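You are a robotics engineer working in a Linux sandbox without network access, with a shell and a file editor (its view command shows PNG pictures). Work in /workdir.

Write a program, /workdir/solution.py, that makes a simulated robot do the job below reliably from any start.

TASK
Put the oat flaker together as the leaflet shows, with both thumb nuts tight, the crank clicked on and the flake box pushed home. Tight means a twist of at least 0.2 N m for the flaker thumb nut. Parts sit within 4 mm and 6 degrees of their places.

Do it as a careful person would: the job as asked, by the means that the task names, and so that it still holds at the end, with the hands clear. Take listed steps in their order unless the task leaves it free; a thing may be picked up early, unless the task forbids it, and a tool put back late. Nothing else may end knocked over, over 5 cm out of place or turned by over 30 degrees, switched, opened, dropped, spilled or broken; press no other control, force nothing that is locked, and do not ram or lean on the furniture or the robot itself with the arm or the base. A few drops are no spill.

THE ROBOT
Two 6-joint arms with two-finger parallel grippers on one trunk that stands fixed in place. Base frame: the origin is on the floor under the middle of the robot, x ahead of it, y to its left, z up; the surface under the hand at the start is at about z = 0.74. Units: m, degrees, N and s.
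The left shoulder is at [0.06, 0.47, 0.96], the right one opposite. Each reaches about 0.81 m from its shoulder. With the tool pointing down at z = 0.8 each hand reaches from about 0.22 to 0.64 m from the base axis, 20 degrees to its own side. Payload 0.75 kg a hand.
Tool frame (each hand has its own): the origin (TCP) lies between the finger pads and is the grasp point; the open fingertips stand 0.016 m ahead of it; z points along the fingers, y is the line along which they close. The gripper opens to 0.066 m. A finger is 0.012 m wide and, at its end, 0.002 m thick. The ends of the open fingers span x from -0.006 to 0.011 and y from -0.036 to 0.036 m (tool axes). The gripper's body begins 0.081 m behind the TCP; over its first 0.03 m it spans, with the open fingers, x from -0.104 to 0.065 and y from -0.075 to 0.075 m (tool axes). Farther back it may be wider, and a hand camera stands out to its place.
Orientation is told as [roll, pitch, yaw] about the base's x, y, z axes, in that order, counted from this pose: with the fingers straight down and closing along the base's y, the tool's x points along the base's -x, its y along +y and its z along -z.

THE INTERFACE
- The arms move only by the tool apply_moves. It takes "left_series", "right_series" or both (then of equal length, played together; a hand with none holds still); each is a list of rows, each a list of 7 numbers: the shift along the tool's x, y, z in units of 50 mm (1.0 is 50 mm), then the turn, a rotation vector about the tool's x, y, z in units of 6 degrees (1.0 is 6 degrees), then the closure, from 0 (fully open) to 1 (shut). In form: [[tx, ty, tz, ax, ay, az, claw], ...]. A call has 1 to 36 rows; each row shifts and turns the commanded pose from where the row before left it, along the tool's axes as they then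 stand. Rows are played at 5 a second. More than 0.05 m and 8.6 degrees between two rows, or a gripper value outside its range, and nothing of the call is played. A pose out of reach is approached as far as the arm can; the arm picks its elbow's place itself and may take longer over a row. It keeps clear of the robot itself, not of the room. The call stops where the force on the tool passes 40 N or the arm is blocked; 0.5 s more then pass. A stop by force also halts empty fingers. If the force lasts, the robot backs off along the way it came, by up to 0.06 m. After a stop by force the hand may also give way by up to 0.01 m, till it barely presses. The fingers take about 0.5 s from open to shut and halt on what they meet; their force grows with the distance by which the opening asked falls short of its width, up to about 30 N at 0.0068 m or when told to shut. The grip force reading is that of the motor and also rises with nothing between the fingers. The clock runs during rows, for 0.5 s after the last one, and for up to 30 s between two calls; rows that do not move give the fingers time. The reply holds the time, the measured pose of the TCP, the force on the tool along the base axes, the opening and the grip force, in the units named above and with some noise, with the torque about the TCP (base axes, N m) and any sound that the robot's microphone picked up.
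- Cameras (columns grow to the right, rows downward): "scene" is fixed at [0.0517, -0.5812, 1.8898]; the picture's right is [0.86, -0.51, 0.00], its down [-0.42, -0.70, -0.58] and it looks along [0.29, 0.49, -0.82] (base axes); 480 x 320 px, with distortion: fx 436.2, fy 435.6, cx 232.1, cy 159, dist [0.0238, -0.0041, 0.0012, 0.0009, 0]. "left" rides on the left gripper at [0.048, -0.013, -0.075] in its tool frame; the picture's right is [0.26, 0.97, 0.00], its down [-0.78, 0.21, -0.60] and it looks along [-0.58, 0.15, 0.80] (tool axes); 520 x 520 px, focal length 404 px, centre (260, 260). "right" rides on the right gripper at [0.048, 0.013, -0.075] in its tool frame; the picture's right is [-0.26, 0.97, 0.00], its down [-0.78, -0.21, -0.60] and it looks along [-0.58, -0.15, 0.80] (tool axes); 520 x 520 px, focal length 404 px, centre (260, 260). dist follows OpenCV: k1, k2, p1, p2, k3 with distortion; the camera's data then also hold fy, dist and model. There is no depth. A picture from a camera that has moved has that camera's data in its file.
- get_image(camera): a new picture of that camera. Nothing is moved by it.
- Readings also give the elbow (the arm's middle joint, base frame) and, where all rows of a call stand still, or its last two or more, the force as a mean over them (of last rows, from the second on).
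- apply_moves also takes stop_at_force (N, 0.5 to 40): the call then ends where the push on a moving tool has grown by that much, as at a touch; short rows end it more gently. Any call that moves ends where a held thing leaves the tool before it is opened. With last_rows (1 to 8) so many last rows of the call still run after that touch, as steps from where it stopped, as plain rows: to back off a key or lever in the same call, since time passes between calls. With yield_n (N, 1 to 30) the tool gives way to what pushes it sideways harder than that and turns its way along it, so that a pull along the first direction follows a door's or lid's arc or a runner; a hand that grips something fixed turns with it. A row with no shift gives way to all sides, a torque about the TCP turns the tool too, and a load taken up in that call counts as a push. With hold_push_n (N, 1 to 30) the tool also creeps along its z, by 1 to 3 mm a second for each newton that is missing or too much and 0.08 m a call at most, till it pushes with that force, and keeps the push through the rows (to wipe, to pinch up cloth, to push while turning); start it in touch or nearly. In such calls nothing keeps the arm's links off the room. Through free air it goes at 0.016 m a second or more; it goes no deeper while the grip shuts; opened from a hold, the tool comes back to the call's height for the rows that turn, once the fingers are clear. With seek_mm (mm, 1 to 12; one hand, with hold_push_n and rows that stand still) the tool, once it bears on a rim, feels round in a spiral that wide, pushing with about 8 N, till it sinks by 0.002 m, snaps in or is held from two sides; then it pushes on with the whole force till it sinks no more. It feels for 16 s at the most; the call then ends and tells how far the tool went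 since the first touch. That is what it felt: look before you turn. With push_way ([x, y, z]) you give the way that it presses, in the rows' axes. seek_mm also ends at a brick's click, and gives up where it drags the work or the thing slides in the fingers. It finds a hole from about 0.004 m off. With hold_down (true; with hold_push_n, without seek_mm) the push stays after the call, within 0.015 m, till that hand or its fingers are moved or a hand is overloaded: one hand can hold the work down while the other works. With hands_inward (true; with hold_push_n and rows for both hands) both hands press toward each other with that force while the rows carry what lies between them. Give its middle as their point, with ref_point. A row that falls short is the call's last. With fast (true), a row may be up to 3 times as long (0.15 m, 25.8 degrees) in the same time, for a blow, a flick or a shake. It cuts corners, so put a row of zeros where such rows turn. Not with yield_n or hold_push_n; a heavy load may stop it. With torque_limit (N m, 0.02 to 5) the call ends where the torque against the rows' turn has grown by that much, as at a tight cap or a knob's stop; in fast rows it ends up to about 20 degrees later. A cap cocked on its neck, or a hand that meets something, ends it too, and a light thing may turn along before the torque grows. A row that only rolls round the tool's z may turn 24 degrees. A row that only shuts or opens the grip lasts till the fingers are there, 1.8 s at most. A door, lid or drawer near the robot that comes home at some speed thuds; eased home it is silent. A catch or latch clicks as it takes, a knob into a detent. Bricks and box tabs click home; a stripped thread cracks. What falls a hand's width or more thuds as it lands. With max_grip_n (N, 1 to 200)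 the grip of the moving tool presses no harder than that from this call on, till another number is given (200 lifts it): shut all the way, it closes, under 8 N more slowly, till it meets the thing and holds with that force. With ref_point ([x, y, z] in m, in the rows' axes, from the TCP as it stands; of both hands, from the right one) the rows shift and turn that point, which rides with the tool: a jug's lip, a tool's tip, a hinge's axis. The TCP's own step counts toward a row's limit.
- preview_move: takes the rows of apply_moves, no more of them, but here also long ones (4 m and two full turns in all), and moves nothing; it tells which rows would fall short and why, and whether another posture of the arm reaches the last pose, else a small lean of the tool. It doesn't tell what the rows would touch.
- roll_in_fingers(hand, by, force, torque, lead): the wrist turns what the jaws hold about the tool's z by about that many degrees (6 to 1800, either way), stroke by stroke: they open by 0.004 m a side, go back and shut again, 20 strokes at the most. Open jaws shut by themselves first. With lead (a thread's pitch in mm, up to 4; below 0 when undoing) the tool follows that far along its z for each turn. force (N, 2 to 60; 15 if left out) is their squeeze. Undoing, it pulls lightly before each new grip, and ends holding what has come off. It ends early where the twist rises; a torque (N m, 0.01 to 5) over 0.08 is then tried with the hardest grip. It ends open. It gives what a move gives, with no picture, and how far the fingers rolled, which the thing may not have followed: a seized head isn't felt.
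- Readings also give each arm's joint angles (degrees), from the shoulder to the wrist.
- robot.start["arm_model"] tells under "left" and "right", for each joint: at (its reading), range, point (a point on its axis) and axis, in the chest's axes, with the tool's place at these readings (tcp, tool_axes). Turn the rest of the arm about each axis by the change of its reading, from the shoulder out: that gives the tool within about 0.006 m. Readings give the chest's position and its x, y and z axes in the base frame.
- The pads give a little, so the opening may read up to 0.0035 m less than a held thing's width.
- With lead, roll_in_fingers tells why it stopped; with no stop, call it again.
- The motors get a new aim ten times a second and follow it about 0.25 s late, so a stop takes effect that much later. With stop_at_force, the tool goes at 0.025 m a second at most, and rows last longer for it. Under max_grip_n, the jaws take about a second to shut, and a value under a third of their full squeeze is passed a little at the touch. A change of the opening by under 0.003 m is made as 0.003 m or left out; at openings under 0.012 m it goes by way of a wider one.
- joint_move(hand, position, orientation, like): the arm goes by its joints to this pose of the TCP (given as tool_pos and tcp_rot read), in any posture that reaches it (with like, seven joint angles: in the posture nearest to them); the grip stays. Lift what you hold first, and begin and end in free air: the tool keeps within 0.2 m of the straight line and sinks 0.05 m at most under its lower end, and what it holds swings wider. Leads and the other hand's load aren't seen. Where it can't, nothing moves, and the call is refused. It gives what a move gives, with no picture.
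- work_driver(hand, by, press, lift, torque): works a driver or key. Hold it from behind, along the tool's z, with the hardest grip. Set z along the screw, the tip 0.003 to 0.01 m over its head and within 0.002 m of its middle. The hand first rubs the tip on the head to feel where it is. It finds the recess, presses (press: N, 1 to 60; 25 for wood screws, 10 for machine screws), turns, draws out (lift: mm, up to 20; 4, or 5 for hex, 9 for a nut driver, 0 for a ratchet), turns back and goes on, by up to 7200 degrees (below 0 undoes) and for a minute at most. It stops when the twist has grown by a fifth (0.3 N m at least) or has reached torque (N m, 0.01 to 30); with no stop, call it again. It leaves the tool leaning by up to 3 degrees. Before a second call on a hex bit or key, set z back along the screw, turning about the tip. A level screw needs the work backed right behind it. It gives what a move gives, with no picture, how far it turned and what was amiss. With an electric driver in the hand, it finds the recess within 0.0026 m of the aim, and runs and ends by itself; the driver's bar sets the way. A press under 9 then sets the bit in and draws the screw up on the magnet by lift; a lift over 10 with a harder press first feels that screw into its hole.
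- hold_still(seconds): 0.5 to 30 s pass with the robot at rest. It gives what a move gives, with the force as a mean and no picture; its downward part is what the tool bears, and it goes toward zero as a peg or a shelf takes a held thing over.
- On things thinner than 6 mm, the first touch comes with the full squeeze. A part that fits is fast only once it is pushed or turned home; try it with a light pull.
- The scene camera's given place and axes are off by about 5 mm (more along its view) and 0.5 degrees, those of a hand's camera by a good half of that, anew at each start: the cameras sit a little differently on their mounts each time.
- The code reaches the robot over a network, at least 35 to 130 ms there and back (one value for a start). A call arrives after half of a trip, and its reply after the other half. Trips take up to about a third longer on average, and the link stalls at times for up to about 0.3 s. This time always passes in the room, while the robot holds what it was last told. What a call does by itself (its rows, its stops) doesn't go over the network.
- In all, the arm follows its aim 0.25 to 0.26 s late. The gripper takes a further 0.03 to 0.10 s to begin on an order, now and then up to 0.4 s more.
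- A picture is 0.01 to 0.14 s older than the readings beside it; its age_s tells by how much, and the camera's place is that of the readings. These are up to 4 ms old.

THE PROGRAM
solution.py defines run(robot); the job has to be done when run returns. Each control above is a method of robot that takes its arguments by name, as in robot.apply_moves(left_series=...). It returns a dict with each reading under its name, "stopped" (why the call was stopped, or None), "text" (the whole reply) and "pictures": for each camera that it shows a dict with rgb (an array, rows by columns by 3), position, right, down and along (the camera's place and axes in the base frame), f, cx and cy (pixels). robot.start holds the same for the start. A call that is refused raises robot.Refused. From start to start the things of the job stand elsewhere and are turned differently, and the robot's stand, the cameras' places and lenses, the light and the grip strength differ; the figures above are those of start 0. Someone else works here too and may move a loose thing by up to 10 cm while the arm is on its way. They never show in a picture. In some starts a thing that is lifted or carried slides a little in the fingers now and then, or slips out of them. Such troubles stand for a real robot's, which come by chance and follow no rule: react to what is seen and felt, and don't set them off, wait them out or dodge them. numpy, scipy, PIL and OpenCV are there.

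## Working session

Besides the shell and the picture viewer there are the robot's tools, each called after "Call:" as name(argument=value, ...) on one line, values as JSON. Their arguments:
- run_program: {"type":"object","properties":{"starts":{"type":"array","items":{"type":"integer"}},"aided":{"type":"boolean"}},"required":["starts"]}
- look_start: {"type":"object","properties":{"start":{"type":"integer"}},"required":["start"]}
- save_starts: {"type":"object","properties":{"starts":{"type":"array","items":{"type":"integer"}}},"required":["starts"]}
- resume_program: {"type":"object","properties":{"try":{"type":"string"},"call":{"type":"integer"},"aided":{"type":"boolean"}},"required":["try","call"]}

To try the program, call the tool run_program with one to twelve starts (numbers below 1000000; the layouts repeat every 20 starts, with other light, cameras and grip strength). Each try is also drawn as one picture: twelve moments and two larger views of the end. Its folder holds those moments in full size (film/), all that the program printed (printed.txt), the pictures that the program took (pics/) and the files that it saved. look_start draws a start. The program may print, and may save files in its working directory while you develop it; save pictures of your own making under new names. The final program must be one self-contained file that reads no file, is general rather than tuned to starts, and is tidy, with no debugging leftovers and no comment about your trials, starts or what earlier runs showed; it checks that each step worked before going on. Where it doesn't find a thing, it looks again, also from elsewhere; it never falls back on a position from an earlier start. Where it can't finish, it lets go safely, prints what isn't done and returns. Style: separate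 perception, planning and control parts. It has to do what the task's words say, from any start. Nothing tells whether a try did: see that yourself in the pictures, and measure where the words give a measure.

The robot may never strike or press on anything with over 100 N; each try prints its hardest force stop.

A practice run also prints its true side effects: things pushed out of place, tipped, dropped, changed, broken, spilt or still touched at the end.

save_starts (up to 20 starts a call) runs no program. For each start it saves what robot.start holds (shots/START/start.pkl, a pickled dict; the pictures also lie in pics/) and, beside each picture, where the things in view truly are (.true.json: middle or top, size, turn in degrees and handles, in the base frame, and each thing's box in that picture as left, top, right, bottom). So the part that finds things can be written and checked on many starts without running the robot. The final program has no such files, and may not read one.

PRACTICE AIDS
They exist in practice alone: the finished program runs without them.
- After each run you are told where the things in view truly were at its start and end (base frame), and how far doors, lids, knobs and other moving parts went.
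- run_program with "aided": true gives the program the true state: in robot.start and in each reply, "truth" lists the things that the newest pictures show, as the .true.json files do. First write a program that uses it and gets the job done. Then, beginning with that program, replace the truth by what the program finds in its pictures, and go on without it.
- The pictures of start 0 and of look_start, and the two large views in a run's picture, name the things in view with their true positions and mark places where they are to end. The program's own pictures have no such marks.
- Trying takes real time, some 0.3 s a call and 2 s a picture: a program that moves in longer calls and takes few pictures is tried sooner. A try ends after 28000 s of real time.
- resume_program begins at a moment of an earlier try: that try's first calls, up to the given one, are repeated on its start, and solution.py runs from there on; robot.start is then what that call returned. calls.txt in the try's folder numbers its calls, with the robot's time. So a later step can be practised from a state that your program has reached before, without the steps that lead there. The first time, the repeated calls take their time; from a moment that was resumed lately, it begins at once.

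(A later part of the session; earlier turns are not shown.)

```bash
cd /workdir && cat src/d_chain.py src/e_perception.py
```

```text
# ======================================================================================
# Kinematics
# ======================================================================================

class Chain:
    """An arm of waist, shoulder, elbow and a roll-pitch-roll wrist. Angles are in radians."""

    MOVING = [0, 1, 3, 4, 5, 6]
    AXES = (EZ, EY, EY, EX, EY, EX)
    TOOL_AXES = np.array([-EZ, EY, EX]).T

    def __init__(self, model, chest):
        self.offsets = np.zeros(6)
        self.shoulder, elbow, wrist, tcp = np.array([*model["point"][1::2], model["tcp"]]) + chest
        self.lengths = np.linalg.norm([elbow - self.shoulder, wrist - elbow, tcp - wrist], axis=1)
        axes = Rotation.from_matrix(np.transpose(model["tool_axes"])).as_matrix()
        outward = unit((wrist - self.shoulder) * (1, 1, 0))
        upper, lower = (np.arctan2(-link[2], link @ outward) for link in (elbow - self.shoulder, wrist - elbow))
        joints = self.with_wrist(np.radians(heading(outward)), upper, lower - upper, axes, np.sign(model["at"][5]))
        self.signs = np.sign((self.jacobian(joints, tcp)[3:].T * np.array(model["axis"])[self.MOVING]).sum(1))
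        self.modelled = joints
        self.zero = joints - self.signs * np.radians(model["at"])[self.MOVING]
        self.low, self.high = np.sort([self.from_readings(ends) for ends in np.transpose(model["range"])], axis=0)

    def corrected(self, errors):
        """The same arm with six joint offsets and a shift of its base."""
        chain = copy.copy(self)
        chain.offsets, chain.shoulder = errors[:6], self.shoulder + errors[6:]
        return chain

    def from_readings(self, degrees):
        return self.zero + self.signs * np.radians(degrees)[self.MOVING]

    def to_readings(self, joints):
        return np.insert(np.degrees((joints - self.zero) * self.signs), 2, 0.0).tolist()

    def links(self, joints):
        """The frame that follows each joint, and last the tool's."""
        rotation, position, frames = np.eye(3), self.shoulder, []
        upper_arm, forearm, hand = self.lengths
        for axis, angle, length in zip(self.AXES, joints + self.offsets, (0, upper_arm, forearm, 0, 0, hand)):
            rotation = rotation @ turn(axis * angle)
            frames.append(pose(rotation, position))
            position = position + rotation[:, 0] * length
        return frames + [pose(rotation @ self.TOOL_AXES, position)]

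    def tool(self, joints):
        return self.links(joints)[-1]

    def jacobian(self, joints, point):
        frames = np.array(self.links(joints)[:6])
        axes = np.einsum("nij,nj->ni", frames[:, :3, :3], self.AXES)
        return np.c_[np.cross(axes, point - frames[:, :3, 3]), axes].T

    def solve(self, tool, bend=1):
        """Joints for a tool pose, with the wrist bent down (1) or up (-1); None if out of reach."""
        upper_arm, forearm, hand = self.lengths
        x, y, z = tool[:3, 3] - hand * tool[:3, 2] - self.shoulder
        cosine = (x * x + y * y + z * z - upper_arm ** 2 - forearm ** 2) / (2 * upper_arm * forearm)
        if abs(cosine) >= 1:
            return None
        waist, elbow = np.arctan2(y, x), np.arccos(cosine)
        shoulder = np.arctan2(-z, np.hypot(x, y)) - np.arctan2(forearm * np.sin(elbow), upper_arm + forearm * cosine)
        return self.with_wrist(waist, shoulder, elbow, tool, bend) - self.offsets

    def with_wrist(self, waist, shoulder, elbow, tool, bend):
        wrist = (turn(EZ * waist) @ turn(EY * (shoulder + elbow))).T @ tool[:3, :3] @ self.TOOL_AXES.T
        return np.array([waist, shoulder, elbow, np.arctan2(bend * wrist[1, 0], -bend * wrist[2, 0]),
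                         bend * np.arccos(np.clip(wrist[0, 0], -1, 1)),
                         np.arctan2(bend * wrist[0, 1], bend * wrist[0, 2])])

    def beside(self, joints, near):
        """The joints with the wrist unwound toward some others, as far as its stops allow."""
        step = joints - near
        step[3], spin = (np.array([step[3], step[3] + step[5]]) + np.pi) % (2 * np.pi) - np.pi
        step[5] = spin - step[3]
        return np.clip(near + step, self.low + np.radians(1), self.high - np.radians(1))

    def leverage(self, joints):
        """How far out from the shoulder the weight of the arm and its load hangs."""
        return np.mean([np.linalg.norm(link[:2, 3] - self.shoulder[:2]) for link in self.links(joints)[2::2]])

    def drawn_in(self, tool, elbow=22):
        """The pose, moved level toward the shoulder as far as it takes to keep the elbow bent by so many degrees."""
        upper_arm, forearm, hand = self.lengths
        x, y, z = tool[:3, 3] - hand * tool[:3, 2] - self.shoulder
        room = upper_arm ** 2 + forearm ** 2 + 2 * upper_arm * forearm * np.cos(np.radians(elbow)) - z * z
        return shifted(tool, np.array([x, y, 0]) * min(0.0, np.sqrt(max(room, 0.01)) / np.hypot(x, y) - 1))

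    def polished(self, joints, tool):
        """Coarsely read joints, made to agree with a finely read tool pose."""
        weights = 1 / spread(0.1, 0.03)
        motion = self.jacobian(joints, tool[:3, 3]) * weights[:, None]
        miss = difference(tool, self.tool(joints)) * weights
        return joints + np.linalg.solve(motion.T @ motion + np.eye(6) / np.radians(1) ** 2, motion.T @ miss)

    def margin(self, joints):
        """Degrees left before a joint's stop, a straight elbow or wrist, or a wrist that is bent up and far aside."""
        if joints is None:
            return -np.inf
        _, _, elbow, roll, pitch, _ = np.degrees(joints)
        room = np.degrees(np.minimum(joints - self.low, self.high - joints)).min()
        return min(room, (elbow - 20) / 2, abs(pitch) - 10, 100 - abs(roll) if pitch < 0 else room)
# ======================================================================================
# Perception
# ======================================================================================

# Material, share of a picture, and mean and spread of its tones, counted from the fingers' black.
PALETTE = [
    (BACKGROUND, 8, (-0.07, 0.22, 1.40), (0.020, 0.035, 0.35)),
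    (BACKGROUND, 8, (0.01, 0.26, 1.40), (0.016, 0.030, 0.35)),
    (BACKGROUND, 1, (0.00, 0.25, 1.00), (0.200, 0.300, 0.80)),
    (WOOD, 3, (0.06, 0.46, 1.05), (0.024, 0.065, 0.45)),
    (WALNUT, 2, (0.19, 0.23, 0.55), (0.035, 0.055, 0.40)),
    (GREEN, 3, (-0.23, 0.16, 0.43), (0.070, 0.040, 0.35)),
    (BRASS, 2, (-0.20, 1.10, 0.90), (0.080, 0.200, 0.35)),
    (BLACK, 2, (0.01, -0.02, 0.15), (0.025, 0.055, 0.28)),
    (STEEL, 2, (0.02, 0.12, 0.90), (0.020, 0.090, 0.35)),
]
TELLING = (WOOD, WALNUT, GREEN, BRASS, BLACK)
DIRECTIONS = 8
SEARCH_BORDER = 90
SHAPE_ERROR = 0.25 * MM

Outline = namedtuple("Outline", "points pixels normals weights sides")
Sighting = namedtuple("Sighting", "place firmness quality support")


def tones(rgb):
    """Redness (which shadows leave alone), yellowness and brightness."""
    red, green, blue = np.moveaxis(np.log(cv2.GaussianBlur(rgb.astype(np.float32), (0, 0), 1) + 8), -1, 0)
    return np.dstack([red - 1.47 * green + 0.47 * blue, 1.15 * green - blue, green])


def sample(image, pixels, how=cv2.INTER_LINEAR):
    return cv2.remap(image, pixels.astype(np.float32), None, how)


class Picture:
    """A hand camera's picture, prepared for matching shapes to it."""

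    def __init__(self, shot, camera, black, fingers=None):
        self.camera, self.fingers = camera, [fingers] if fingers else []
        self.shot, self.rgb, self.black = shot, shot["rgb"], black
        self.focal, self.centre = shot["f"], np.array([shot["cx"], shot["cy"]]) - 0.5
        self.size = np.array(self.rgb.shape[1::-1])
        self.hidden = self.silhouette(self.fingers)
        self.clear = 1.0 - cv2.dilate(self.hidden, np.ones((9, 9))).astype(np.float32)
        red, green, blue = np.moveaxis(cv2.GaussianBlur(self.rgb.astype(np.float32), (0, 0), 0.7), -1, 0)
        channels = np.dstack([(red + green + blue) / 3, 2 * (red - green), 1.5 * (green - blue)])
        self.slopes = cv2.Sobel(channels, -1, 1, 0) / 8, cv2.Sobel(channels, -1, 0, 1) / 8
        self.level = channels[..., 0] + 12

    @cached_property
    def likeness(self):
        """For each material, how likely each pixel is to show it."""
        colours = tones(self.rgb) - np.float32(self.black)
        odds = np.zeros((FINGER + 1, *self.level.shape), np.float32)
        for material, share, mean, deviation in PALETTE:
            scaled = (colours - np.float32(mean)) / np.float32(deviation)
            odds[material] += share / np.prod(deviation) * (1 + np.einsum("ijk,ijk->ij", scaled, scaled) / 5) ** -4
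        return odds / odds.sum(0)

    @cached_property
    def evidence(self):
        """Half-size maps for searching: edges by direction, then materials; zero where nothing shows."""
        maps = []
        for angle in np.arange(DIRECTIONS) * np.pi / DIRECTIONS:
            slope = cv2.addWeighted(self.slopes[0], np.cos(angle), self.slopes[1], np.sin(angle), 0)
            maps.append(np.sqrt(np.einsum("ijk,ijk->ij", slope, slope)) / self.level)
        edges = np.maximum(0, maps - 2 * np.roll(maps, DIRECTIONS // 2, axis=0)) ** 2
        maps = [cv2.dilate(edge / (edge + 0.04 ** 2), np.ones((4, 4))) - 0.3 for edge in edges]
        maps += list(self.likeness - 0.4)
        return np.pad([cv2.pyrDown(one * self.clear) for one in maps], [(0, 0)] + [(SEARCH_BORDER,) * 2] * 2)

    def pixels(self, points):
        local = carry(inverse(self.camera), points)
        return local[..., :2] / np.maximum(local[..., 2:], 0.003) * self.focal + self.centre

    def rays(self, pixels):
        return np.insert((pixels - self.centre) / self.focal, 2, 1, axis=-1) @ self.camera[:3, :3].T

    def on_level(self, pixels, height):
        """The points at a given height that show at these pixels."""
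        rays = self.rays(pixels)
        return self.camera[:3, 3] + rays * (height - self.camera[2, 3]) / np.minimum(rays[..., 2:], -1e-3)

    def silhouette(self, bodies):
        mask = np.zeros(self.rgb.shape[:2], np.uint8)
        for shape, place in bodies:
            for _, points in shape.recipe:
                points = carry(place, points * MM)
                if carry(inverse(self.camera), points)[:, 2].min() > 0.003:
                    cv2.fillConvexPoly(mask, cv2.convexHull(np.round(self.pixels(points)).astype(np.int32)), 1)
        return mask

    def first_hits(self, rays, bodies):
        """How far each ray goes till it meets one of the bodies, and the material and facing there."""
        depths, materials, facings = np.full(len(rays), 9.0), np.zeros(len(rays), int), np.zeros_like(rays)
        for shape, place in bodies:
            distance, face = shape.cast(carry(inverse(place), self.camera[:3, 3]), rays @ place[:3, :3])
            nearer = distance < depths
            depths[nearer], materials[nearer] = distance[nearer], shape.materials[face[nearer]]
            facings[nearer] = shape.planes[face[nearer], :3] @ place[:3, :3].T
        return depths, materials, facings

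    def outline(self, shape, place, others=(), spacing=4):
        """Points on those edges of a shape that should show, and the materials on both sides of each."""
        eye = self.camera[:3, 3]
        a, b, share = shape.edge_samples(carry(inverse(place), eye), spacing / self.focal)
        points = shape.corners[a] * share[:, None] + shape.corners[b] * (1 - share[:, None])
        rays = carry(place, points) - eye
        ranges = np.linalg.norm(rays, axis=1)
        across = np.cross(rays, (shape.corners[a] - shape.corners[b]) @ place[:3, :3].T)
        across /= np.linalg.norm(across, axis=1)[:, None]
        rays = np.vstack([rays / ranges[:, None] + across * side / self.focal for side in (-0.7, 0.7, 0)])
        depths, materials, facings = self.first_hits(rays, [(shape, place), *others])
        depths, materials, facings = depths.reshape(3, -1), materials.reshape(3, -1), facings.reshape(3, -1, 3)
        weights = np.select([materials[0] != materials[1], (facings[0] * facings[1]).sum(1) < 0.9,
                             np.abs(depths[0] - depths[1]) > 0.004], [1.0, 0.6, 0.3], 0.0)
        normals = across @ self.camera[:3, :2]
        normals /= np.linalg.norm(normals, axis=1)[:, None]
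        shows = (weights > 0) & (depths[2] > ranges - 0.3 * MM)
        return Outline(points[shows], self.pixels(carry(place, points[shows])), normals[shows], weights[shows],
                       materials[:2, shows].T)

    def usable(self, outline):
        """The part of an outline that lies in the picture and off the fingers' own edges."""
        inside = ((outline.pixels > 5) & (outline.pixels < self.size - 6)).all(1)
        column, row = np.round(outline.pixels[inside]).astype(int).T
        rim = cv2.morphologyEx(self.hidden, cv2.MORPH_GRADIENT, np.ones((7, 7)))
        return Outline(*(field[inside][rim[row, column] == 0] for field in outline))

    def crossings(self, outline, reach):
        """Offsets (pixels) along each normal of an outline, and how much each looks like that edge."""
        steps = np.arange(-reach - 2.5, reach + 2.51, 0.5)
        normals = outline.normals[:, None].astype(np.float32)
        tangents = normals[..., ::-1] * np.float32((1, -1))
        lines = outline.pixels[:, None] + normals * steps[:, None]
        right, down = (sum(sample(slope, lines + tangents * aside, cv2.INTER_CUBIC) for aside in (-1.5, 0, 1.5)) / 3
                       for slope in self.slopes)
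        across, along = (np.linalg.norm(right * way[..., :1] + down * way[..., 1:], axis=2)
                         for way in (normals, tangents))
        before, middle, after = across[:, 4:-6], across[:, 5:-5], across[:, 6:-4]
        contrast = (np.maximum(0, across - 2 * along) / (sample(self.level, lines) + 1))[:, 5:-5] ** 2
        strength = (middle > before) * (middle >= after) * contrast / (contrast + 0.025 ** 2)
        plain = ~np.isin(outline.sides, (STEEL, HOLE, FINGER)).any(1)
        for material in np.intersect1d(outline.sides, TELLING):
            likeness = sample(self.likeness[material], lines)
            for side, seen in enumerate((likeness[:, :-10], likeness[:, 10:])):
                here, there = outline.sides[:, side] == material, outline.sides[:, 1 - side] == material
                strength[here] *= np.minimum(1, 0.25 + 1.5 * seen[here])
                strength[there & ~here & plain] *= np.minimum(1, 1.75 - 1.5 * seen[there & ~here & plain])
        return steps[5:-5] + np.clip((before - after) / (4 * (before + after - 2 * middle) - 1e-9), -1, 1), strength

    def sensitivity(self, points, normals, place):
        """How far points of a shape move along their normals (pixels) as its pose is nudged."""
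        arms = points @ place[:3, :3].T
        local = carry(inverse(self.camera), arms + place[:3, 3])
        pull = np.c_[normals, -(normals * local[:, :2]).sum(1) / local[:, 2]] * self.focal / local[:, 2:]
        pull = pull @ self.camera[:3, :3].T
        return np.c_[pull, np.cross(arms, pull)]

    def slide(self, shape, place, prior, others, reach):
        """Slides a shape's outline over the picture; gives the best score and the pose that goes with it."""
        outline = self.outline(shape, place, others, 6)
        radius = int(min(reach, SEARCH_BORDER - 2) / 2)
        direction = np.round(np.arctan2(*outline.normals.T[::-1]) / np.pi * DIRECTIONS).astype(int) % DIRECTIONS
        probes = [(direction, outline.pixels, outline.weights)]
        border = outline.sides[:, 0] != outline.sides[:, 1]
        for materials, way in zip(outline.sides.T, (-4, 4)):
            weights = np.isin(materials, TELLING) * 0.5 + (materials == STEEL) * 0.3
            probes += [(DIRECTIONS + materials, outline.pixels + way * outline.normals, weights * outline.weights),
                       (DIRECTIONS + materials, outline.pixels - way * outline.normals, -weights * border)]
        channels, pixels, weights = (np.concatenate(field) for field in zip(*probes))
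        windows = sliding_window_view(self.evidence, (2 * radius + 1,) * 2, axis=(1, 2))
        corners = np.round(pixels / 2).astype(int) + SEARCH_BORDER - radius
        used = (weights != 0) & ((corners >= 0) & (corners < windows.shape[2:0:-1])).all(1)
        if not used.any():
            return 0.0, place
        scores = np.tensordot(np.float32(weights[used]), windows[channels[used], corners[used, 1], corners[used, 0]], 1)
        row, column = np.unravel_index(scores.argmax(), scores.shape)
        motion = self.sensitivity(np.tile(outline.points.mean(0), (2, 1)), np.eye(2), place)[:, :3]
        shift = np.linalg.solve(motion.T @ motion + prior[:3, :3] / 100, motion.T @ [column - radius, row - radius] * 2)
        return scores.max(), shifted(place, shift)

    def fit(self, shape, place, guess, prior, others=(), widths=(4, 2.5, 1.5, 1), creases=True):
        """Draws a shape from a pose onto the picture's edges; the prior ties it to the guess."""
        for width in widths:
            outline = self.usable(self.outline(shape, place, [*others, *self.fingers]))
            if not creases:
                outline = Outline(*(field[outline.weights == 1] for field in outline))
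            if len(outline.points) < 10:
                return Sighting(place, np.zeros((6, 6)), 0.0, 0.0)
            ranges = np.linalg.norm(carry(place, outline.points) - self.camera[:3, 3], axis=1)
            slack = np.hypot(width, SHAPE_ERROR * self.focal / np.maximum(ranges, 0.04))
            offsets, strengths = self.crossings(outline, np.ceil(3 * slack.max()))
            for _ in range(5):
                moved = ((self.pixels(carry(place, outline.points)) - outline.pixels) * outline.normals).sum(1)
                gaps = offsets - moved[:, None]
                matches = strengths * np.exp(-0.5 * (gaps / slack[:, None]) ** 2)
                total = matches.sum(1) + 1e-9
                motion = self.sensitivity(outline.points, outline.normals, place)
                weighted = motion.T * outline.weights * total / (total + 0.15) / (2 * slack) ** 2
                pull = weighted @ ((matches * gaps).sum(1) / total) + prior @ difference(guess, place)
                place = nudged(place, np.linalg.solve(weighted @ motion + prior, pull))
        support = matches.max(1) @ outline.weights ** 2
        return Sighting(place, weighted @ motion, support / (outline.weights ** 2).sum(), support)

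    def track(self, shape, guess, prior, others=()):
        """The best match of a shape near where it is thought to be."""
        doubt = np.sqrt(np.linalg.eigvalsh(np.linalg.inv(prior)[:3, :3]).max())
        reach = 2.5 * doubt * self.focal / np.linalg.norm(carry(guess, shape.middle) - self.camera[:3, 3])
        _, slid = self.slide(shape, guess, prior, others, reach)
        return max(self.fit(shape, guess, guess, prior, others, (2.5, 1.5, 1)),
                   self.fit(shape, slid, guess, prior, others, (5, 3.5, 2.5, 1.5, 1)), key=merit)

    def patches(self, shape, height, allowed, count=5):
        """Points at the given height where a shape's colours stand out from what lies around."""
        materials = np.intersect1d(shape.materials, TELLING)
        weight = (self.likeness[materials if len(materials) else [STEEL, BLACK]].sum(0) * self.clear)[::4, ::4]
        grid = np.dstack(np.meshgrid(np.arange(0, self.size[0], 4), np.arange(0, self.size[1], 4)))
        points = self.on_level(grid, height)
        radius = shape.radius * self.focal / np.linalg.norm(self.on_level(self.centre, height) - self.camera[:3, 3])
        near, far = (cv2.GaussianBlur(weight, (0, 0), radius / part) for part in (10, 4))
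        weight = (near - far) * allowed(points)
        found = []
        while len(found) < count and weight.max() > 0.03:
            found.append(points[np.unravel_index(weight.argmax(), weight.shape)])
            weight[np.linalg.norm(points - found[-1], axis=2) < 0.8 * shape.radius] = 0
        return found

    def search(self, shape, lies, prior, allowed, others=()):
        """Matches of a shape that lies in one of the given ways at an unknown spot, the best first."""
        found = []
        for spot in self.patches(shape, carry(lies[0], shape.middle)[2], allowed):
            reach = 0.8 * shape.radius * self.focal / np.linalg.norm(spot - self.camera[:3, 3])
            guesses = [shifted(lie, (spot - carry(lie, shape.middle)) * (1, 1, 0)) for lie in lies]
            found += sorted((self.slide(shape, guess, prior, others, reach) for guess in guesses),
                            key=lambda match: -match[0])[:2]
        best = [place for score, place in sorted(found, key=lambda match: -match[0])[:6] if score > 0]
        return sorted((self.fit(shape, place, place, prior, others, (6, 4, 2.5, 1.5, 1)) for place in best),
                      key=merit, reverse=True)

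    def shown_share(self, shape, place, others=()):
        """The share of a shape's edges that this picture should show."""
        shown = self.usable(self.outline(shape, place, [*others, *self.fingers]))
        return shown.weights.sum() / max(1, self.outline(shape, place).weights.sum())

    def colour_lead(self, shape, place, others):
        """How much better the colours where a shape should show suit it than they suit what lies behind it."""
        rows, columns = 4 * np.array(np.nonzero((self.silhouette([(shape, place)]) * self.clear)[::4, ::4]))
        rays = self.rays(np.c_[columns, rows])
        own, behind = (self.first_hits(rays, bodies)[1] for bodies in ([(shape, place), *others], others))
        telling = (own != behind) & (np.isin(own, TELLING) | np.isin(behind, TELLING))
        lead = self.likeness[own, rows, columns] - self.likeness[behind, rows, columns]
        return lead[telling].sum() / (telling.sum() + 10)

    def convinces(self, kind, sighting, prior, others=()):
        """Whether a match is good, shows most of the part and beats the parts that look like it."""
        if sighting.quality < 0.45 or sighting.support < 0.35 * (self.outline(kind.shape, sighting.place).weights ** 2).sum():
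            return False
        rivals = [self.fit(shape, sighting.place @ flip, sighting.place @ flip, prior, others, (1.5, 1))
                  for shape, flip in kind.rivals]
        return all(merit(sighting) > merit(rival) + 1.5 for rival in rivals)


def merit(sighting):
    """Edge points that were found, less a share of those that were looked for."""
    return sighting.support * (1 - 0.3 / max(sighting.quality, 0.01))


def doubt_of(sighting):
    return np.linalg.inv(sighting.firmness + firmness(spread(100, 20)))


def joint_step(pairs, believed, prior):
    """How a part stands off its believed pose on a base, from sightings of the two by one or more cameras."""
    total, pull = prior.copy(), np.zeros(6)
    for part, base in pairs:
        reach = lever(part.place[:3, 3] - base.place[:3, 3])
        weight = np.linalg.inv(doubt_of(part) + reach @ doubt_of(base) @ reach.T + np.diag(spread(0.2, 0.2) ** 2))
        total += weight
        pull += weight @ difference(part.place, base.place @ believed)
        print('    cam', difference(part.place, base.place @ believed) / spread(1, 1), 'sd', np.round(np.sqrt(np.diag(np.linalg.inv(weight))) / spread(1, 1), 1))  #DBG
    return np.linalg.solve(total, pull)


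def camera_pose(shot):
    axes = Rotation.from_matrix(np.transpose([shot["right"], shot["down"], shot["along"]])).as_matrix()
    return pose(axes, shot["position"])


class Eye:
    """A hand camera: where it sits on the tool and how it renders black."""

    def __init__(self, shot, read_tool):
        self.given_mount = self.mount = inverse(read_tool) @ camera_pose(shot)
        self.black = None
        self.black = np.median(tones(shot["rgb"])[self.picture(shot, np.eye(4), FULL_GAP).hidden > 0], axis=0)

    def read_tool(self, shot):
        return camera_pose(shot) @ inverse(self.given_mount)

    def picture(self, shot, tool, gap):
        return Picture(shot, tool @ self.mount, self.black, (Shape(finger_solids(gap)), tool))

    def find_mount(self, shots, gap):
        """Finds the camera's true place on the tool from the fingers' edges in some pictures."""
        blades = Shape([(BLACK, points) for _, points in finger_solids(gap)[:2]])
        prior, errors = firmness(spread(3, 0.25)), []
        for shot in shots:
            picture = Picture(shot, self.given_mount, self.black)
            _, slid = picture.slide(blades, np.eye(4), prior, (), 40)
            found = picture.fit(blades, slid, np.eye(4), prior, widths=(10, 7, 5, 3, 2, 1.5, 1, 1), creases=False)
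            errors.append(difference(found.place, np.eye(4)))
        print('mount', np.round(np.median(errors, 0) / spread(1, 1), 2), np.round(np.std(errors, 0) / spread(1, 1), 2))  #DBG
        self.mount = inverse(nudged(np.eye(4), np.median(errors, axis=0))) @ self.given_mount


Reading = namedtuple("Reading", "arm joints camera sighting stand")
ARM_ERRORS = np.r_[np.radians((0.7, 1, 1, 3, 3, 3)), 0.01, 0.003, 0.002]


def calibrate(arms, readings, table_height):
    """The arms' true kinematics and the frame's pose at each of its stands, from sightings of the frame."""
    stands = {reading.stand: reading.sighting.place for reading in readings}
    weights = []
    for reading in readings:
        steadiness = firmness(spread(0.7, 0.15), pivot=reading.camera[:3, 3] - reading.sighting.place[:3, 3])
        doubt = doubt_of(reading.sighting) + np.linalg.inv(steadiness)
        weights.append(np.linalg.inv(np.linalg.cholesky(doubt)))

    def unpack(values):
        places = {stand: flat_pose(x, y, values[18], np.degrees(yaw))
                  for stand, (x, y, yaw) in zip(stands, values[19:].reshape(-1, 3))}
        return {arm: arm.read.corrected(errors) for arm, errors in zip(arms, values[:18].reshape(2, 9))}, places

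    def misses(values):
        chains, places = unpack(values)
        result = [values[:18] / np.tile(ARM_ERRORS, 2), [(values[18] - table_height) / 0.002]]
        for (arm, joints, camera, sighting, stand), weight in zip(readings, weights):
            seen = chains[arm].tool(joints) @ arm.eye.mount @ inverse(camera) @ sighting.place
            result.append(weight @ difference(seen, places[stand]))
        return np.concatenate(result)

    first = [(*place[:2, 3], np.radians(heading(place[:, 0]))) for place in stands.values()]
    solution = least_squares(misses, np.r_[np.zeros(18), table_height, np.ravel(first)], loss="soft_l1", f_scale=2)
    if len(readings) == 15: print('calib', np.round(solution.x[:18] / np.tile(np.r_[[np.radians(1)] * 6, [MM] * 3], 2), 1), np.round(solution.x[18:] * 1000), np.round(np.linalg.norm(solution.fun[19:].reshape(-1, 6), axis=1), 1))  #DBG
    return unpack(solution.x)


class TableMap:
    """Which cells of the table top are bare, by their colour in pictures from known places."""

    CELL, CORNER, CELLS = 0.004, np.array([0.1, -0.7]), (175, 350)

    def __init__(self, pictures, frame_shape, frame):
        cells = np.moveaxis(np.indices(self.CELLS), 0, -1) * self.CELL + self.CORNER
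        points = np.insert(cells, 2, frame[2, 3], axis=2)
        colours, seen = [], []
        for picture in pictures:
            pixels = picture.pixels(points)
            behind_frame = cv2.dilate(picture.silhouette([(frame_shape, frame)]), np.ones((9, 9)))
            colours.append(sample(cv2.GaussianBlur(tones(picture.rgb), (0, 0), 1.5), pixels) - picture.black)
            seen.append(sample(picture.clear * (1 - behind_frame), pixels) > 0.99)
        colours, seen = np.array(colours), np.array(seen)
        around = (np.abs(carry(inverse(frame), points)[..., :2]) < (0.11, 0.1)).all(2)
        alike = (np.abs(colours - np.median(colours[seen & around], axis=0)) < (0.045, 0.15, 1.3)).all(3)
        self.bare = cv2.medianBlur(np.uint8(2 * (alike & seen).sum(0) > seen.sum(0)), 5) > 0

    def is_bare(self, points):
        cells = np.clip(np.round((points[:, :2] - self.CORNER) / self.CELL).astype(int), 0, np.array(self.CELLS) - 1)
        return self.bare[tuple(cells.T)]
```

```bash
cd /workdir && cat src/f_planning.py
```

```text
# ======================================================================================
# Planning
# ======================================================================================

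class Trouble(Exception):
    """A step did not work out."""


def raised(tool, height):
    return shifted(tool, EZ * max(0.0, height - tool[2, 3]))


def straight_path(chain, start, end, shares):
    """Joint positions at some shares of the way from start to end on which the TCP goes straight."""
    path, (first, last) = [], (chain.tool(joints)[:3, 3] for joints in (start, end))
    for share in shares:
        joints = start + share * (end - start)
        for _ in range(2):
            point = chain.tool(joints)[:3, 3]
            miss = first + share * (last - first) - point
            joints[:3] += np.linalg.lstsq(chain.jacobian(joints, point)[:3, :3], miss, rcond=0.02)[0]
        path.append(joints)
    return path


def level_path(arm, start, end, height):
    """Joint positions from start to end on which the tool stays above a height."""
    count = 2 + int(np.abs(np.degrees(end - start) / (3.5, 4, 5, 8, 7, 7)).max())
    path = np.linspace(start, end, count + 1)[1:]
    for joints in path[:-1]:
        lifted = arm.joints_for(arm.chain.drawn_in(raised(arm.chain.tool(joints), height), 8))
        joints[:3] = lifted[:3]
    return list(path)


def fewest_joints(motion, wish):
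    """A joint step for a small correction. Each joint that moves lands a little off, so few are used."""
    scatter = np.linalg.norm(motion, axis=0) * np.radians((0.06, 0.15, 0.15, 0.12, 0.15, 0.12))
    best = np.inf, None
    for count in range(1, 7):
        for used in map(list, itertools.combinations(range(6), count)):
            step = np.zeros(6)
            step[used] = np.linalg.lstsq(motion[:, used], wish, rcond=1e-2)[0]
            cost = ((motion @ step - wish) ** 2).sum() + 0.5 * (scatter[used] ** 2).sum()
            best = min(best, (cost, step), key=lambda entry: entry[0])
    return best[1]


def viewpoint(arm, point, distance, yaw, tilt, lowest, bodies=()):
    """A reachable tool pose, turned about as wished, from which the camera looks at a point."""
    options = []
    for more_yaw, more_tilt, farther in itertools.product(range(-60, 61, 15), range(-20, 31, 10), (0, 0.04, 0.1, 0.2)):
        rotation = leaning(yaw + more_yaw, tilt + more_tilt)
        tool = pose(rotation, point - rotation @ carry(arm.eye.mount, EZ * (distance + farther)))
        options.append((abs(more_yaw) + 1.5 * abs(more_tilt) + 400 * farther, tool))
    for _, tool in sorted(options, key=lambda option: option[0]):
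        if tool[2, 3] > lowest and tool[0, 3] > 0.2 and arm.margin(tool) > 3:
            if clearance(hand(FULL_GAP), tool, bodies) > 0.028:
                return tool
    raise Trouble(f"the {arm.side} camera cannot be brought to look at {np.round(point, 2)}")


NEAREST = 0.425  # Nearer to the trunk than this, the frame would leave no room to slide the box in.
LEFTWARD = 0.035 * EY  # The left hand can lean less toward its farthest seat than the right one, so it is favoured.


def work_spot(frame, table, shoulders):
    """Where to slide the frame, over bare table, so that both arms reach it well."""
    footprint = np.array(list(itertools.product(np.linspace(-0.076, 0.06, 24), np.linspace(-0.09, 0.09, 30))))
    footprint = footprint @ frame[:2, :2].T + frame[:2, 3]
    options = []
    for way in np.radians(np.arange(95, 266, 5)):
        for length in np.arange(0, 0.25, 0.004):
            shift = length * np.array([np.cos(way), np.sin(way)])
            covered = (np.abs((footprint + shift - frame[:2, 3]) @ frame[:2, :2]) < (0.08, 0.094)).all(1)
            if length and (frame[0, 3] + shift[0] < NEAREST or not (covered | table.is_bare(footprint + shift)).all()):
                break
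            reach = max(np.linalg.norm(frame[:2, 3] + shift - shoulder[:2]) for shoulder in shoulders + LEFTWARD)
            options.append((max(reach, 0.55) + 0.03 * length, *shift))
    return shifted(frame, (*min(options)[1:], 0))


Plan = namedtuple("Plan", "cost arm grip twin rest gap", defaults=[None, None, SAME, None, FULL_GAP])
NO_PLAN = Plan(300)
RELAYING_COST = 70
BACK_OFF = 0.045
MOST_LEVERAGE = 0.505  # Beyond this the shoulder's motor cannot raise a steel roller.


@cache
def hand(gap):
    return Shape(hand_solids(gap))


def opening(grip, room=22 * MM):
    return min(FULL_GAP, grip.width + room)


def withdrawn(tool, distance=BACK_OFF):
    return shifted(tool, -distance * tool[:3, 2])


def strain(arm, *tools):
    """A cost that grows as any of some neighbouring tool poses nears the arm's limits."""
    margin = arm.margin(*tools)
    return max(0.0, 10 - margin) ** 2 / 2 + 10 * (arm.bend_for(tools[0]) < 0) if margin > -2 else np.inf


def burden(arm, kind, tool):
    """A cost that grows as the arm has to stretch out to lift a heavy part."""
    joints = arm.chain.solve(tool)
    if joints is None or kind not in (SHORT_ROLLER, LONG_ROLLER):
        return 0.0
    return 4 * max(0.0, 22 - (MOST_LEVERAGE - arm.chain.leverage(joints)) / MM)


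def crowding(room):
    """A cost that grows as the hand comes close to other things."""
    return 3 * max(0.0, 5 - room / MM) ** 2


def slant(tool):
    """A cost that grows as the tool leans from pointing down."""
    lean = angle_between(tool[:3, 2], -EZ)
    return 0.3 * lean + max(0.0, lean - 35) ** 2 / 10


def before_seat(step, distance):
    return shifted(step.seat, -step.way * distance)


def crowding_at(tool, gap, floor, *groups):
    """A cost that grows as the hand comes close to the floor or to any group of bodies."""
    rooms = [clearance(hand(gap), tool, bodies) for bodies in groups]
    return sum(map(crowding, [*rooms, carry(tool, hand(gap).corners)[:, 2].min() - floor + 2 * MM]))


def cheapest(plans, worked_out, best=NO_PLAN):
    """The best of some plans once each is worked out in full, which is slow and only adds to its cost."""
    for plan in sorted(plans, key=lambda each: each.cost):
        if plan.cost < best.cost:
            best = min(best, worked_out(plan), key=lambda each: each.cost)
    return best


def remembering(work):
    """Makes a slow function of a pose answer at once for a pose that it has met before."""
    known = {}

    def answer(place, *more):
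        key = tuple(place.round(5).flat)
        if key not in known:
            known[key] = work(place, *more)
        return known[key]

    return answer


class Handling:
    """Works out how an arm can move the part of a step, among other things around it and those already fitted."""

    def __init__(self, arm, step, around, frame, fitted):
        self.arm, self.step, self.kind, self.frame, self.floor = arm, step, step.kind, frame, frame[2, 3]
        self.around, self.fitted = [*around, TRUNK], [(shape, frame @ seat) for shape, seat in fitted]
        self.passage, self.seating, self.transfer = map(remembering, (self.passage, self.seating, self.transfer))

    def plan(self, place, spots):
        """The best way to go on with a part: to its seat or, if that is too awkward, to a better place first."""
        print('  direct', self.arm.side, round(self.transfer(place).cost))  #DBG
        return self.relaying(place, spots, self.transfer(place))

    def reaching(self, tool):
        return slant(tool) + strain(self.arm, tool, withdrawn(tool)) + burden(self.arm, self.kind, tool)

    def passage(self, tool, grip):
        """The cost and the gap with which the fingers best pass between a part and its neighbours."""
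        gaps = [(cost, opening(grip, room * MM)) for cost, room in ((0, 22), (8, 14), (20, 9))]
        return min((cost + 0.5 * crowding_at(tool, gap, self.floor, self.around), gap) for cost, gap in gaps)

    def seating(self, tool, grip):
        return crowding_at(tool, opening(grip, 8 * MM), self.floor, [(FRAME, self.frame), TRUNK], self.fitted)

    def transfer(self, place):
        """The grip that suits both picking a part up and bringing it to its seat."""
        step, plans = self.step, []
        put, wait = self.frame @ before_seat(step, step.free), self.frame @ shifted(step.seat, step.wait)
        for grip in self.kind.grips:
            cost = grip.cost + self.reaching(place @ grip.tool)
            for twin in self.kind.twins if cost < NO_PLAN.cost else ():
                tool = put @ twin @ grip.tool
                if tool[2, 2] < -0.45:
                    more = slant(tool) + strain(self.arm, tool, wait @ twin @ grip.tool) + 8 * tool[0, 0]
                    plans.append(Plan(cost + more, self.arm, grip, twin))

        def worked_out(plan):
            more, gap = self.passage(place @ plan.grip.tool, plan.grip)
            return plan._replace(cost=plan.cost + more + self.seating(put @ plan.twin @ plan.grip.tool, plan.grip), gap=gap)

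        return cheapest(plans, worked_out)

    def rests(self, spots, tips):
        """Poses in which to set a part down on some spots, tipped in one of some ways."""
        shape = self.kind.shape
        for spot, tip, yaw in itertools.product(spots, tips, range(-180, 180, 30)):
            rotation = about(EZ, yaw) @ tip
            x, y, _ = spot - rotation @ shape.middle
            yield pose(rotation, (x, y, self.floor + 3.5 * MM - (shape.corners @ rotation[2]).min()))

    def relaying(self, place, spots, best):
        """A way to set a part down anew, upright or, if it stands on its head, on its side; unless the best is cheaper."""
        plans, on_head = [], place[2, 2] < -0.5 and self.kind.handholds
        for grip in [*self.kind.grips, *self.kind.handholds]:
            tool = place @ grip.tool
            cost = RELAYING_COST + self.reaching(tool)
            if cost < best.cost and abs(tool[2, 1]) < 0.2:
                tips = [about(grip.tool[:3, 1], angle) for angle in ((85, -85) if on_head else (0,))]
                plans += [Plan(cost + self.reaching(rest @ grip.tool), self.arm, grip, rest=rest)
                          for rest in self.rests([carry(place, self.kind.shape.middle), *spots], tips)]

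        def worked_out(plan):
            more, gap = self.passage(place @ plan.grip.tool, plan.grip)
            more += self.passage(plan.rest @ plan.grip.tool, plan.grip)[0]
            more += crowding(clearance(self.kind.shape, plan.rest, self.around) - 5 * MM)
            more += 0.0 if on_head else self.transfer(plan.rest).cost
            return plan._replace(cost=plan.cost + more, gap=gap)

        return cheapest(plans, worked_out, best)


def is_within(step, place, distance):
    """Whether a part's place on the frame is in line with its seat and at most this far before it."""
    miss = min((difference(place, step.seat @ twin) for twin in step.kind.twins), key=np.linalg.norm)
    aside = miss[:3] - np.clip(miss[:3] @ step.way, -distance, 0) * step.way
    if step.kind is CRANK:
        miss[4] = 0
    return np.linalg.norm(aside) < 3.7 * MM and np.linalg.norm(miss[3:]) < np.radians(5)


NUT_OPENING = 37 * MM


def stroke_pose(arm, nut, tilt, swing):
    """The tool on a nut's head, leaning away from the shoulder and then swung about the stud."""
    rotation = leaning(heading(nut - arm.chain.shoulder) + swing, tilt)
    return pose(rotation, nut + 21.5 * MM * EZ - rotation @ (PINCH + 1.5 * MM * EZ))


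def plan_strokes(arms, nut):
    """The arm, its tilt and its swing to either side that turn a nut farthest in one stroke."""
    options = [(swing - 0.3 * tilt, arm, tilt, swing)
               for arm, tilt, swing in itertools.product(arms, range(0, 41, 5), range(30, 91, 5))
               if arm.margin(*(stroke_pose(arm, nut, tilt, angle) for angle in (0, -swing, swing))) > 4]
    if not options:
        raise Trouble("a thumb nut is out of reach")
    return max(options, key=lambda option: option[0] - max(0, option[2] - 30))[1:]


def plan_touch(arm, frame, point, way, bodies):
    """A tool pose on the frame in which the shut fingertips push a point, pointing as nearly as they can that way."""
    options = []
    for yaw, tilt in itertools.product(range(-90, 91, 15), range(30, 71, 5)):
        tool = pose(leaning(yaw, tilt), point - leaning(yaw, tilt) @ FINGERTIP)
        near, far = (frame @ shifted(tool, -way * distance) for distance in (8 * MM, 0.06))
        cost = angle_between(tool[:3, 2], way) + strain(arm, near, far)
        if cost < 120:
            cost += crowding(clearance(hand(0), near, bodies)) + crowding(clearance(hand(0), far, [TRUNK]))
            options.append((cost, tool))
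    if not options:
        raise Trouble("the flaker is out of reach")
    return min(options, key=lambda option: option[0])[1]


def plan_pull(arm, frame, spot):
    """A grip on the front edge of the cheek that leads on the way to the spot."""
    side = -1 if heading(frame[:, 3] - spot[:, 3]) + 5 * heading(frame[:, 0]) > 0 else 1
    options = []
    for grip in grips((-34, 37 * side, 42), 0, 18.1, (0,), range(45, 66, 5), best_tilt=55):
        tools = withdrawn(frame @ grip.tool, 0.06), frame @ grip.tool, spot @ grip.tool
        room = clearance(hand(opening(grip)), grip.tool, [(FRAME, SAME)])
        options.append((grip.cost + strain(arm, *tools) + crowding(room), grip))
    cost, grip = min(options, key=lambda option: option[0])
    if cost == np.inf:
        raise Trouble("the frame is out of reach")
    return grip
```

```bash
cd /workdir && cat src/g_control.py
```

```text
# ======================================================================================
# Control
# ======================================================================================

ROW_SHIFT, ROW_TURN, ROWS_PER_CALL = 0.05, 6.0, 36
MOST_LEAD = np.radians(6)
STIFFNESS = np.array([60, 200, 200, 70, 70, 10])
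LEARNING = np.array([0.15, 0.35, 0.15, 0.15, 0.15, 0.15])


class Arm:
    """Moves one arm to true tool poses, allowing for its joint offsets and friction."""

    def __init__(self, robot, side):
        self.robot, self.side, self.heard_snap = robot, side, False
        self.read = self.chain = Chain(robot.start["arm_model"][side], robot.start["chest position"])
        self.note(robot.start)
        self.eye = Eye(robot.start["pictures"][side], self.read.tool(self.read.modelled))
        self.lags = np.radians([(-0.1, 0.2, 0.1, -0.1, -0.1, -0.1), (0.1, 1.9, 0.8, 0.2, 0.3, 0.2)])
        self.aim, self.aim_known, self.claw = self.joints - self.lags.mean(0), False, 0.0

    def note(self, reply):
        rotation = Rotation.from_euler("xyz", reply[self.side + "_tcp_rot"], degrees=True).as_matrix() @ TOOL_DOWN
        self.joints = self.read.polished(self.read.from_readings(reply[self.side + "_joint angles"]),
                                         pose(rotation, reply[self.side + "_tool_pos"]))
        self.gap = reply[self.side + "_finger_gap"]
        self.force, self.moment = np.array(reply[self.side + "_ft_force"]), np.array(reply[self.side + "_moment"])
        self.reply = reply
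        self.heard_snap |= any("heard" in line and "snap" in line for line in reply.get("text", "").splitlines())

    @property
    def tool(self):
        return self.chain.tool(self.joints)

    @property
    def bend(self):
        return 1 if self.joints[4] >= 0 else -1

    def joints_for(self, tool, bend=None):
        joints = self.chain.solve(tool, bend or self.bend)
        if joints is None:
            raise Trouble(f"a pose is out of the {self.side} arm's reach")
        return joints

    def bend_for(self, tool):
        """Whether the wrist takes a pose better bent down (1) or up (-1)."""
        joints = self.chain.solve(tool)
        return -1 if joints is not None and abs(joints[3]) > np.radians(120) else 1

    def margin(self, tool, *neighbours):
        bend = self.bend_for(tool)
        return min(self.chain.margin(self.chain.solve(each, bend)) for each in (tool, *neighbours))

    def look(self):
        shot = self.robot.get_image(camera=self.side)["pictures"][self.side]
        self.joints = self.read.polished(self.joints, self.eye.read_tool(shot))
        return self.eye.picture(shot, self.tool, self.gap)

    def fits_a_row(self, start, end):
        """Whether a step of the aim is short enough. A loaded arm that is stretched far out can only rise slowly."""
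        step, angles = difference(self.read.tool(end), self.read.tool(start)), np.degrees(end - start)
        rise = max(0.25, 60 * (MOST_LEVERAGE - self.chain.leverage(start))) if self.claw == 1 else np.inf
        return (np.linalg.norm(step[:3]) < 0.047 and np.linalg.norm(step[3:]) < np.radians(8.3)
                and np.abs(angles).max() < 15 and -angles[1] < rise)

    def play(self, aims, **options):
        """Sends the motors through joint aims, a row or more each. Tells whether all rows were played."""
        rows, passed, ahead = [], self.aim, list(aims)
        while ahead:
            if self.fits_a_row(passed, ahead[0]):
                row = inverse(self.read.tool(passed)) @ self.read.tool(ahead[0])
                rows.append(np.r_[row[:3, 3] / ROW_SHIFT, np.degrees(turn_vector(row)) / ROW_TURN, self.claw].tolist())
                passed = ahead.pop(0)
            else:
                ahead.insert(0, (passed + ahead[0]) / 2)
        for first in range(0, len(rows), ROWS_PER_CALL):
            self.note(self.robot.apply_moves(**{self.side + "_series": rows[first:first + ROWS_PER_CALL]}, **options))
            if self.reply["stopped"] or "out of reach" in self.reply["text"]:
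                self.forget_aim()
                if "left the tool" in self.reply["text"]:
                    raise Trouble(f"a part slipped out of the {self.side} hand")
                return False
        self.aim = passed
        return True

    def forget_aim(self):
        self.aim, self.aim_known = self.joints.copy(), False

    def jump(self, aim):
        """Goes to a joint aim by the robot's own planner, which also makes the aim known again."""
        tool = self.read.tool(aim)
        angles = Rotation.from_matrix(tool[:3, :3] @ TOOL_DOWN).as_euler("xyz", degrees=True)
        self.note(self.robot.joint_move(hand=self.side, position=tool[:3, 3].tolist(), orientation=angles.tolist(),
                                        like=self.read.to_readings(aim)))
        self.aim, self.aim_known = aim, True
        if self.reply["stopped"]:
            self.forget_aim()

    def follow(self, path, free=True, **options):
        """Runs through joint positions, aiming past each by what the joints trail. In free air that is learnt."""
        reached, ways, aims = self.joints, np.zeros(6), []
        slack = np.radians(0.15)
        lag = np.clip(self.joints - self.aim, self.lags[0] - slack, self.lags[1] + slack)
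        for joints in path:
            moves = np.abs(joints - reached) > np.radians(0.04)
            ways = np.where(moves, np.sign(joints - reached), ways)
            reached = np.where(moves, joints, reached)
            aims.append(reached - np.select([ways > 0, ways < 0], self.lags, lag))
        if not self.play(aims + aims[-1:], **options):
            if free and np.linalg.norm(self.tool[:3, 3] - self.chain.tool(reached)[:3, 3]) > 0.02:
                raise Trouble(f"the {self.side} arm was held up on its way")
            return False
        if free and np.linalg.norm(self.force) < 12:
            surprise = np.clip(self.joints - reached, -np.radians(1), np.radians(1))
            self.lags += LEARNING * surprise * [ways > 0, ways < 0]
            self.lags = np.where(self.lags[0] > self.lags[1], self.lags.mean(0), self.lags)
        return True

    def line_to(self, end, pace, **options):
        """Moves the tool along a straight line to given joints, easing in at the end."""
        step = difference(self.chain.tool(end), self.tool)
        count = 1 + int(max(np.linalg.norm(step[:3]) / pace, np.linalg.norm(step[3:]) / np.radians(6)))
        shares = np.r_[np.arange(1, count), count - 0.4, count - 0.1, count] / count
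        return self.follow(straight_path(self.chain, self.joints, end, shares), **options)

    def glide(self, goal, pace, bends=(1, -1), **options):
        ends = [self.joints_for(self.chain.drawn_in(goal, 8), bend) for bend in bends]
        end = min(ends, key=lambda joints: abs(joints[3] - self.joints[3]))
        return self.line_to(self.chain.beside(end, self.joints), pace, **options)

    def settle(self, goal, tolerance=1.0 * MM, point=(0, 0, 0), way=None, tries=6):
        """Corrects the pose until a point of the tool is within tolerance; along the given way less is asked."""
        for _ in range(tries):
            miss = carry(goal, point) - carry(self.tool, point)
            if way is not None:
                miss -= np.clip(miss @ way, -2 * MM, 3 * MM) * way
            if np.linalg.norm(miss) < tolerance and np.linalg.norm(difference(goal, self.tool)[3:]) < np.radians(0.8):
                return True
            motion = self.chain.jacobian(self.joints, carry(self.tool, point)) / spread(1, 0.8)[:, None]
            wish = np.r_[miss, difference(goal, self.tool)[3:]] / spread(1, 0.8)
            self.follow([self.joints + fewest_joints(motion, wish)])
        return False

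    def approach(self, goal):
        """Covers the last few centimetres along the fingers in stages, centring anew at each."""
        for distance in (0.027, 0.018, 0.009, 0.0):
            stage = withdrawn(goal, distance)
            self.glide(stage, 0.003)
            self.settle(stage, 1.5 * MM, PINCH, goal[:3, 2] if distance else None, tries=2 if distance else 3)
            if np.linalg.norm(stage[:3, 3] - self.tool[:3, 3]) > 6.5 * MM:
                raise Trouble(f"something is in the {self.side} hand's way")

    def travel(self, goal, height, work=None):
        """Goes up to a height of the tool, across and down to the goal, in the posture for the work pose beyond it."""
        end = self.joints_for(self.chain.drawn_in(goal, 8), self.bend_for(goal if work is None else work))
        up, above = (self.chain.drawn_in(raised(tool, height)) for tool in (self.tool, goal))
        if not self.aim_known:
            self.jump(self.joints - self.lags.mean(0))
        if self.tool[2, 3] < height - 0.01:
            self.glide(up, 0.03, [self.bend_for(up)])
        top = self.chain.beside(self.joints_for(above, self.bend_for(above)), end)
        self.follow(level_path(self, self.joints, top, height))
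        if np.linalg.norm(goal[:3, 3] - self.tool[:3, 3]) > 0.008:
            self.line_to(end, 0.03)

    def open(self, gap=FULL_GAP):
        self.claw = float(np.clip(1 - gap / FULL_GAP, 0, 1))
        self.play([self.aim])

    def shut(self):
        self.open(0.0)

    def let_go(self, room=9 * MM):
        """Opens the fingers a little, backs away and opens them fully."""
        self.open(self.gap + room)
        self.glide(withdrawn(self.tool, 0.06), 0.01)
        self.open()

    def relax(self):
        """Takes the strain off whatever the hand is pressing on."""
        self.play([self.joints - self.lags.mean(0)] * 2)

    def seek(self, way):
        """Feels round for the hole on whose rim a held part bears from above."""
        self.play([self.aim] * 5, hold_push_n=4, seek_mm=4, push_way=(way @ self.read.tool(self.aim)[:3, :3]).tolist())
        self.jump(self.joints - self.lags.mean(0))

    def give(self, force, point):
        """How far the soft joints have to be aimed past their places to put a force on a point."""
        return force @ self.chain.jacobian(self.joints, point)[:3] / STIFFNESS

    def wriggle(self, centre, way):
        """Circles round a pose while leaning lightly along a level way, so that a part slips off a rim into its hole."""
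        side, lead = unit(np.cross(way, EZ)), self.give(1.5 * way, centre[:3, 3])
        shifts = [3.5 * MM * np.sin(angle / 6) * (np.cos(angle) * side + np.sin(angle) * EZ)
                  for angle in np.linspace(0, 6 * np.pi, 34)]
        self.follow([self.joints_for(shifted(centre, shift)) + lead for shift in shifts], free=False)

    def bear(self, joints, force, point):
        """Leans the hand, from given joints, with about this force on what it touches at a point."""
        lead = np.clip(self.give(force, point), -MOST_LEAD, MOST_LEAD)
        self.play([joints + lead - np.where(lead > 0, self.lags[0], self.lags[1])] * 2)

    def shove(self, goal, way, most):
        """Pushes something along a level line toward the goal, leaning in as hard as it resists, up to a force."""
        force = 0.0
        for _ in range(50):
            left = (goal[:3, 3] - self.tool[:3, 3]) @ way
            if left < 0 or force > most:
                break
            joints, give = self.joints_for(shifted(goal, (4 * MM - left) * way)), self.give(way, self.tool[:3, 3])
            self.follow([joints + force * give], free=False)
            force = max(0.0, force + 0.8 * give @ (joints - self.joints) / (give @ give))
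            print('  shove', difference(self.tool, shifted(goal, -left * way)) / spread(1, 1), round(left * 1000, 1), round(force, 1), self.force)  #DBG

    def force_to(self, goal, gain=0.8):
        """Adds what the joints still lack to their aims, so that they bear harder toward the goal."""
        aim = self.aim + gain * (self.joints_for(self.chain.drawn_in(goal, 8)) - self.joints)
        return self.play([np.clip(aim, self.joints - MOST_LEAD, self.joints + MOST_LEAD)])

    def drag(self, shift):
        """Slides what the hand grips over the table, bearing part of its weight. Gives the shift that was made."""
        start, way, length = self.tool, unit(shift), np.linalg.norm(shift)
        for stroke in range(50):
            gone = (self.tool[:3, 3] - start[:3, 3]) @ way
            if gone > length - 3 * MM or self.gap < 5 * MM:
                break
            lift = 5 * MM if self.force[2] > -10 else 0.0
            lead = 0.015 if stroke > 5 or not lift else 0.0
            self.force_to(shifted(start, way * min(length, gone + lead) + lift * EZ))
        print('  dragged', stroke, (self.tool[:3, 3] - start[:3, 3]) * 1000, self.force, self.gap)  #DBG
        self.relax()
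        return self.tool[:3, 3] - start[:3, 3]
```

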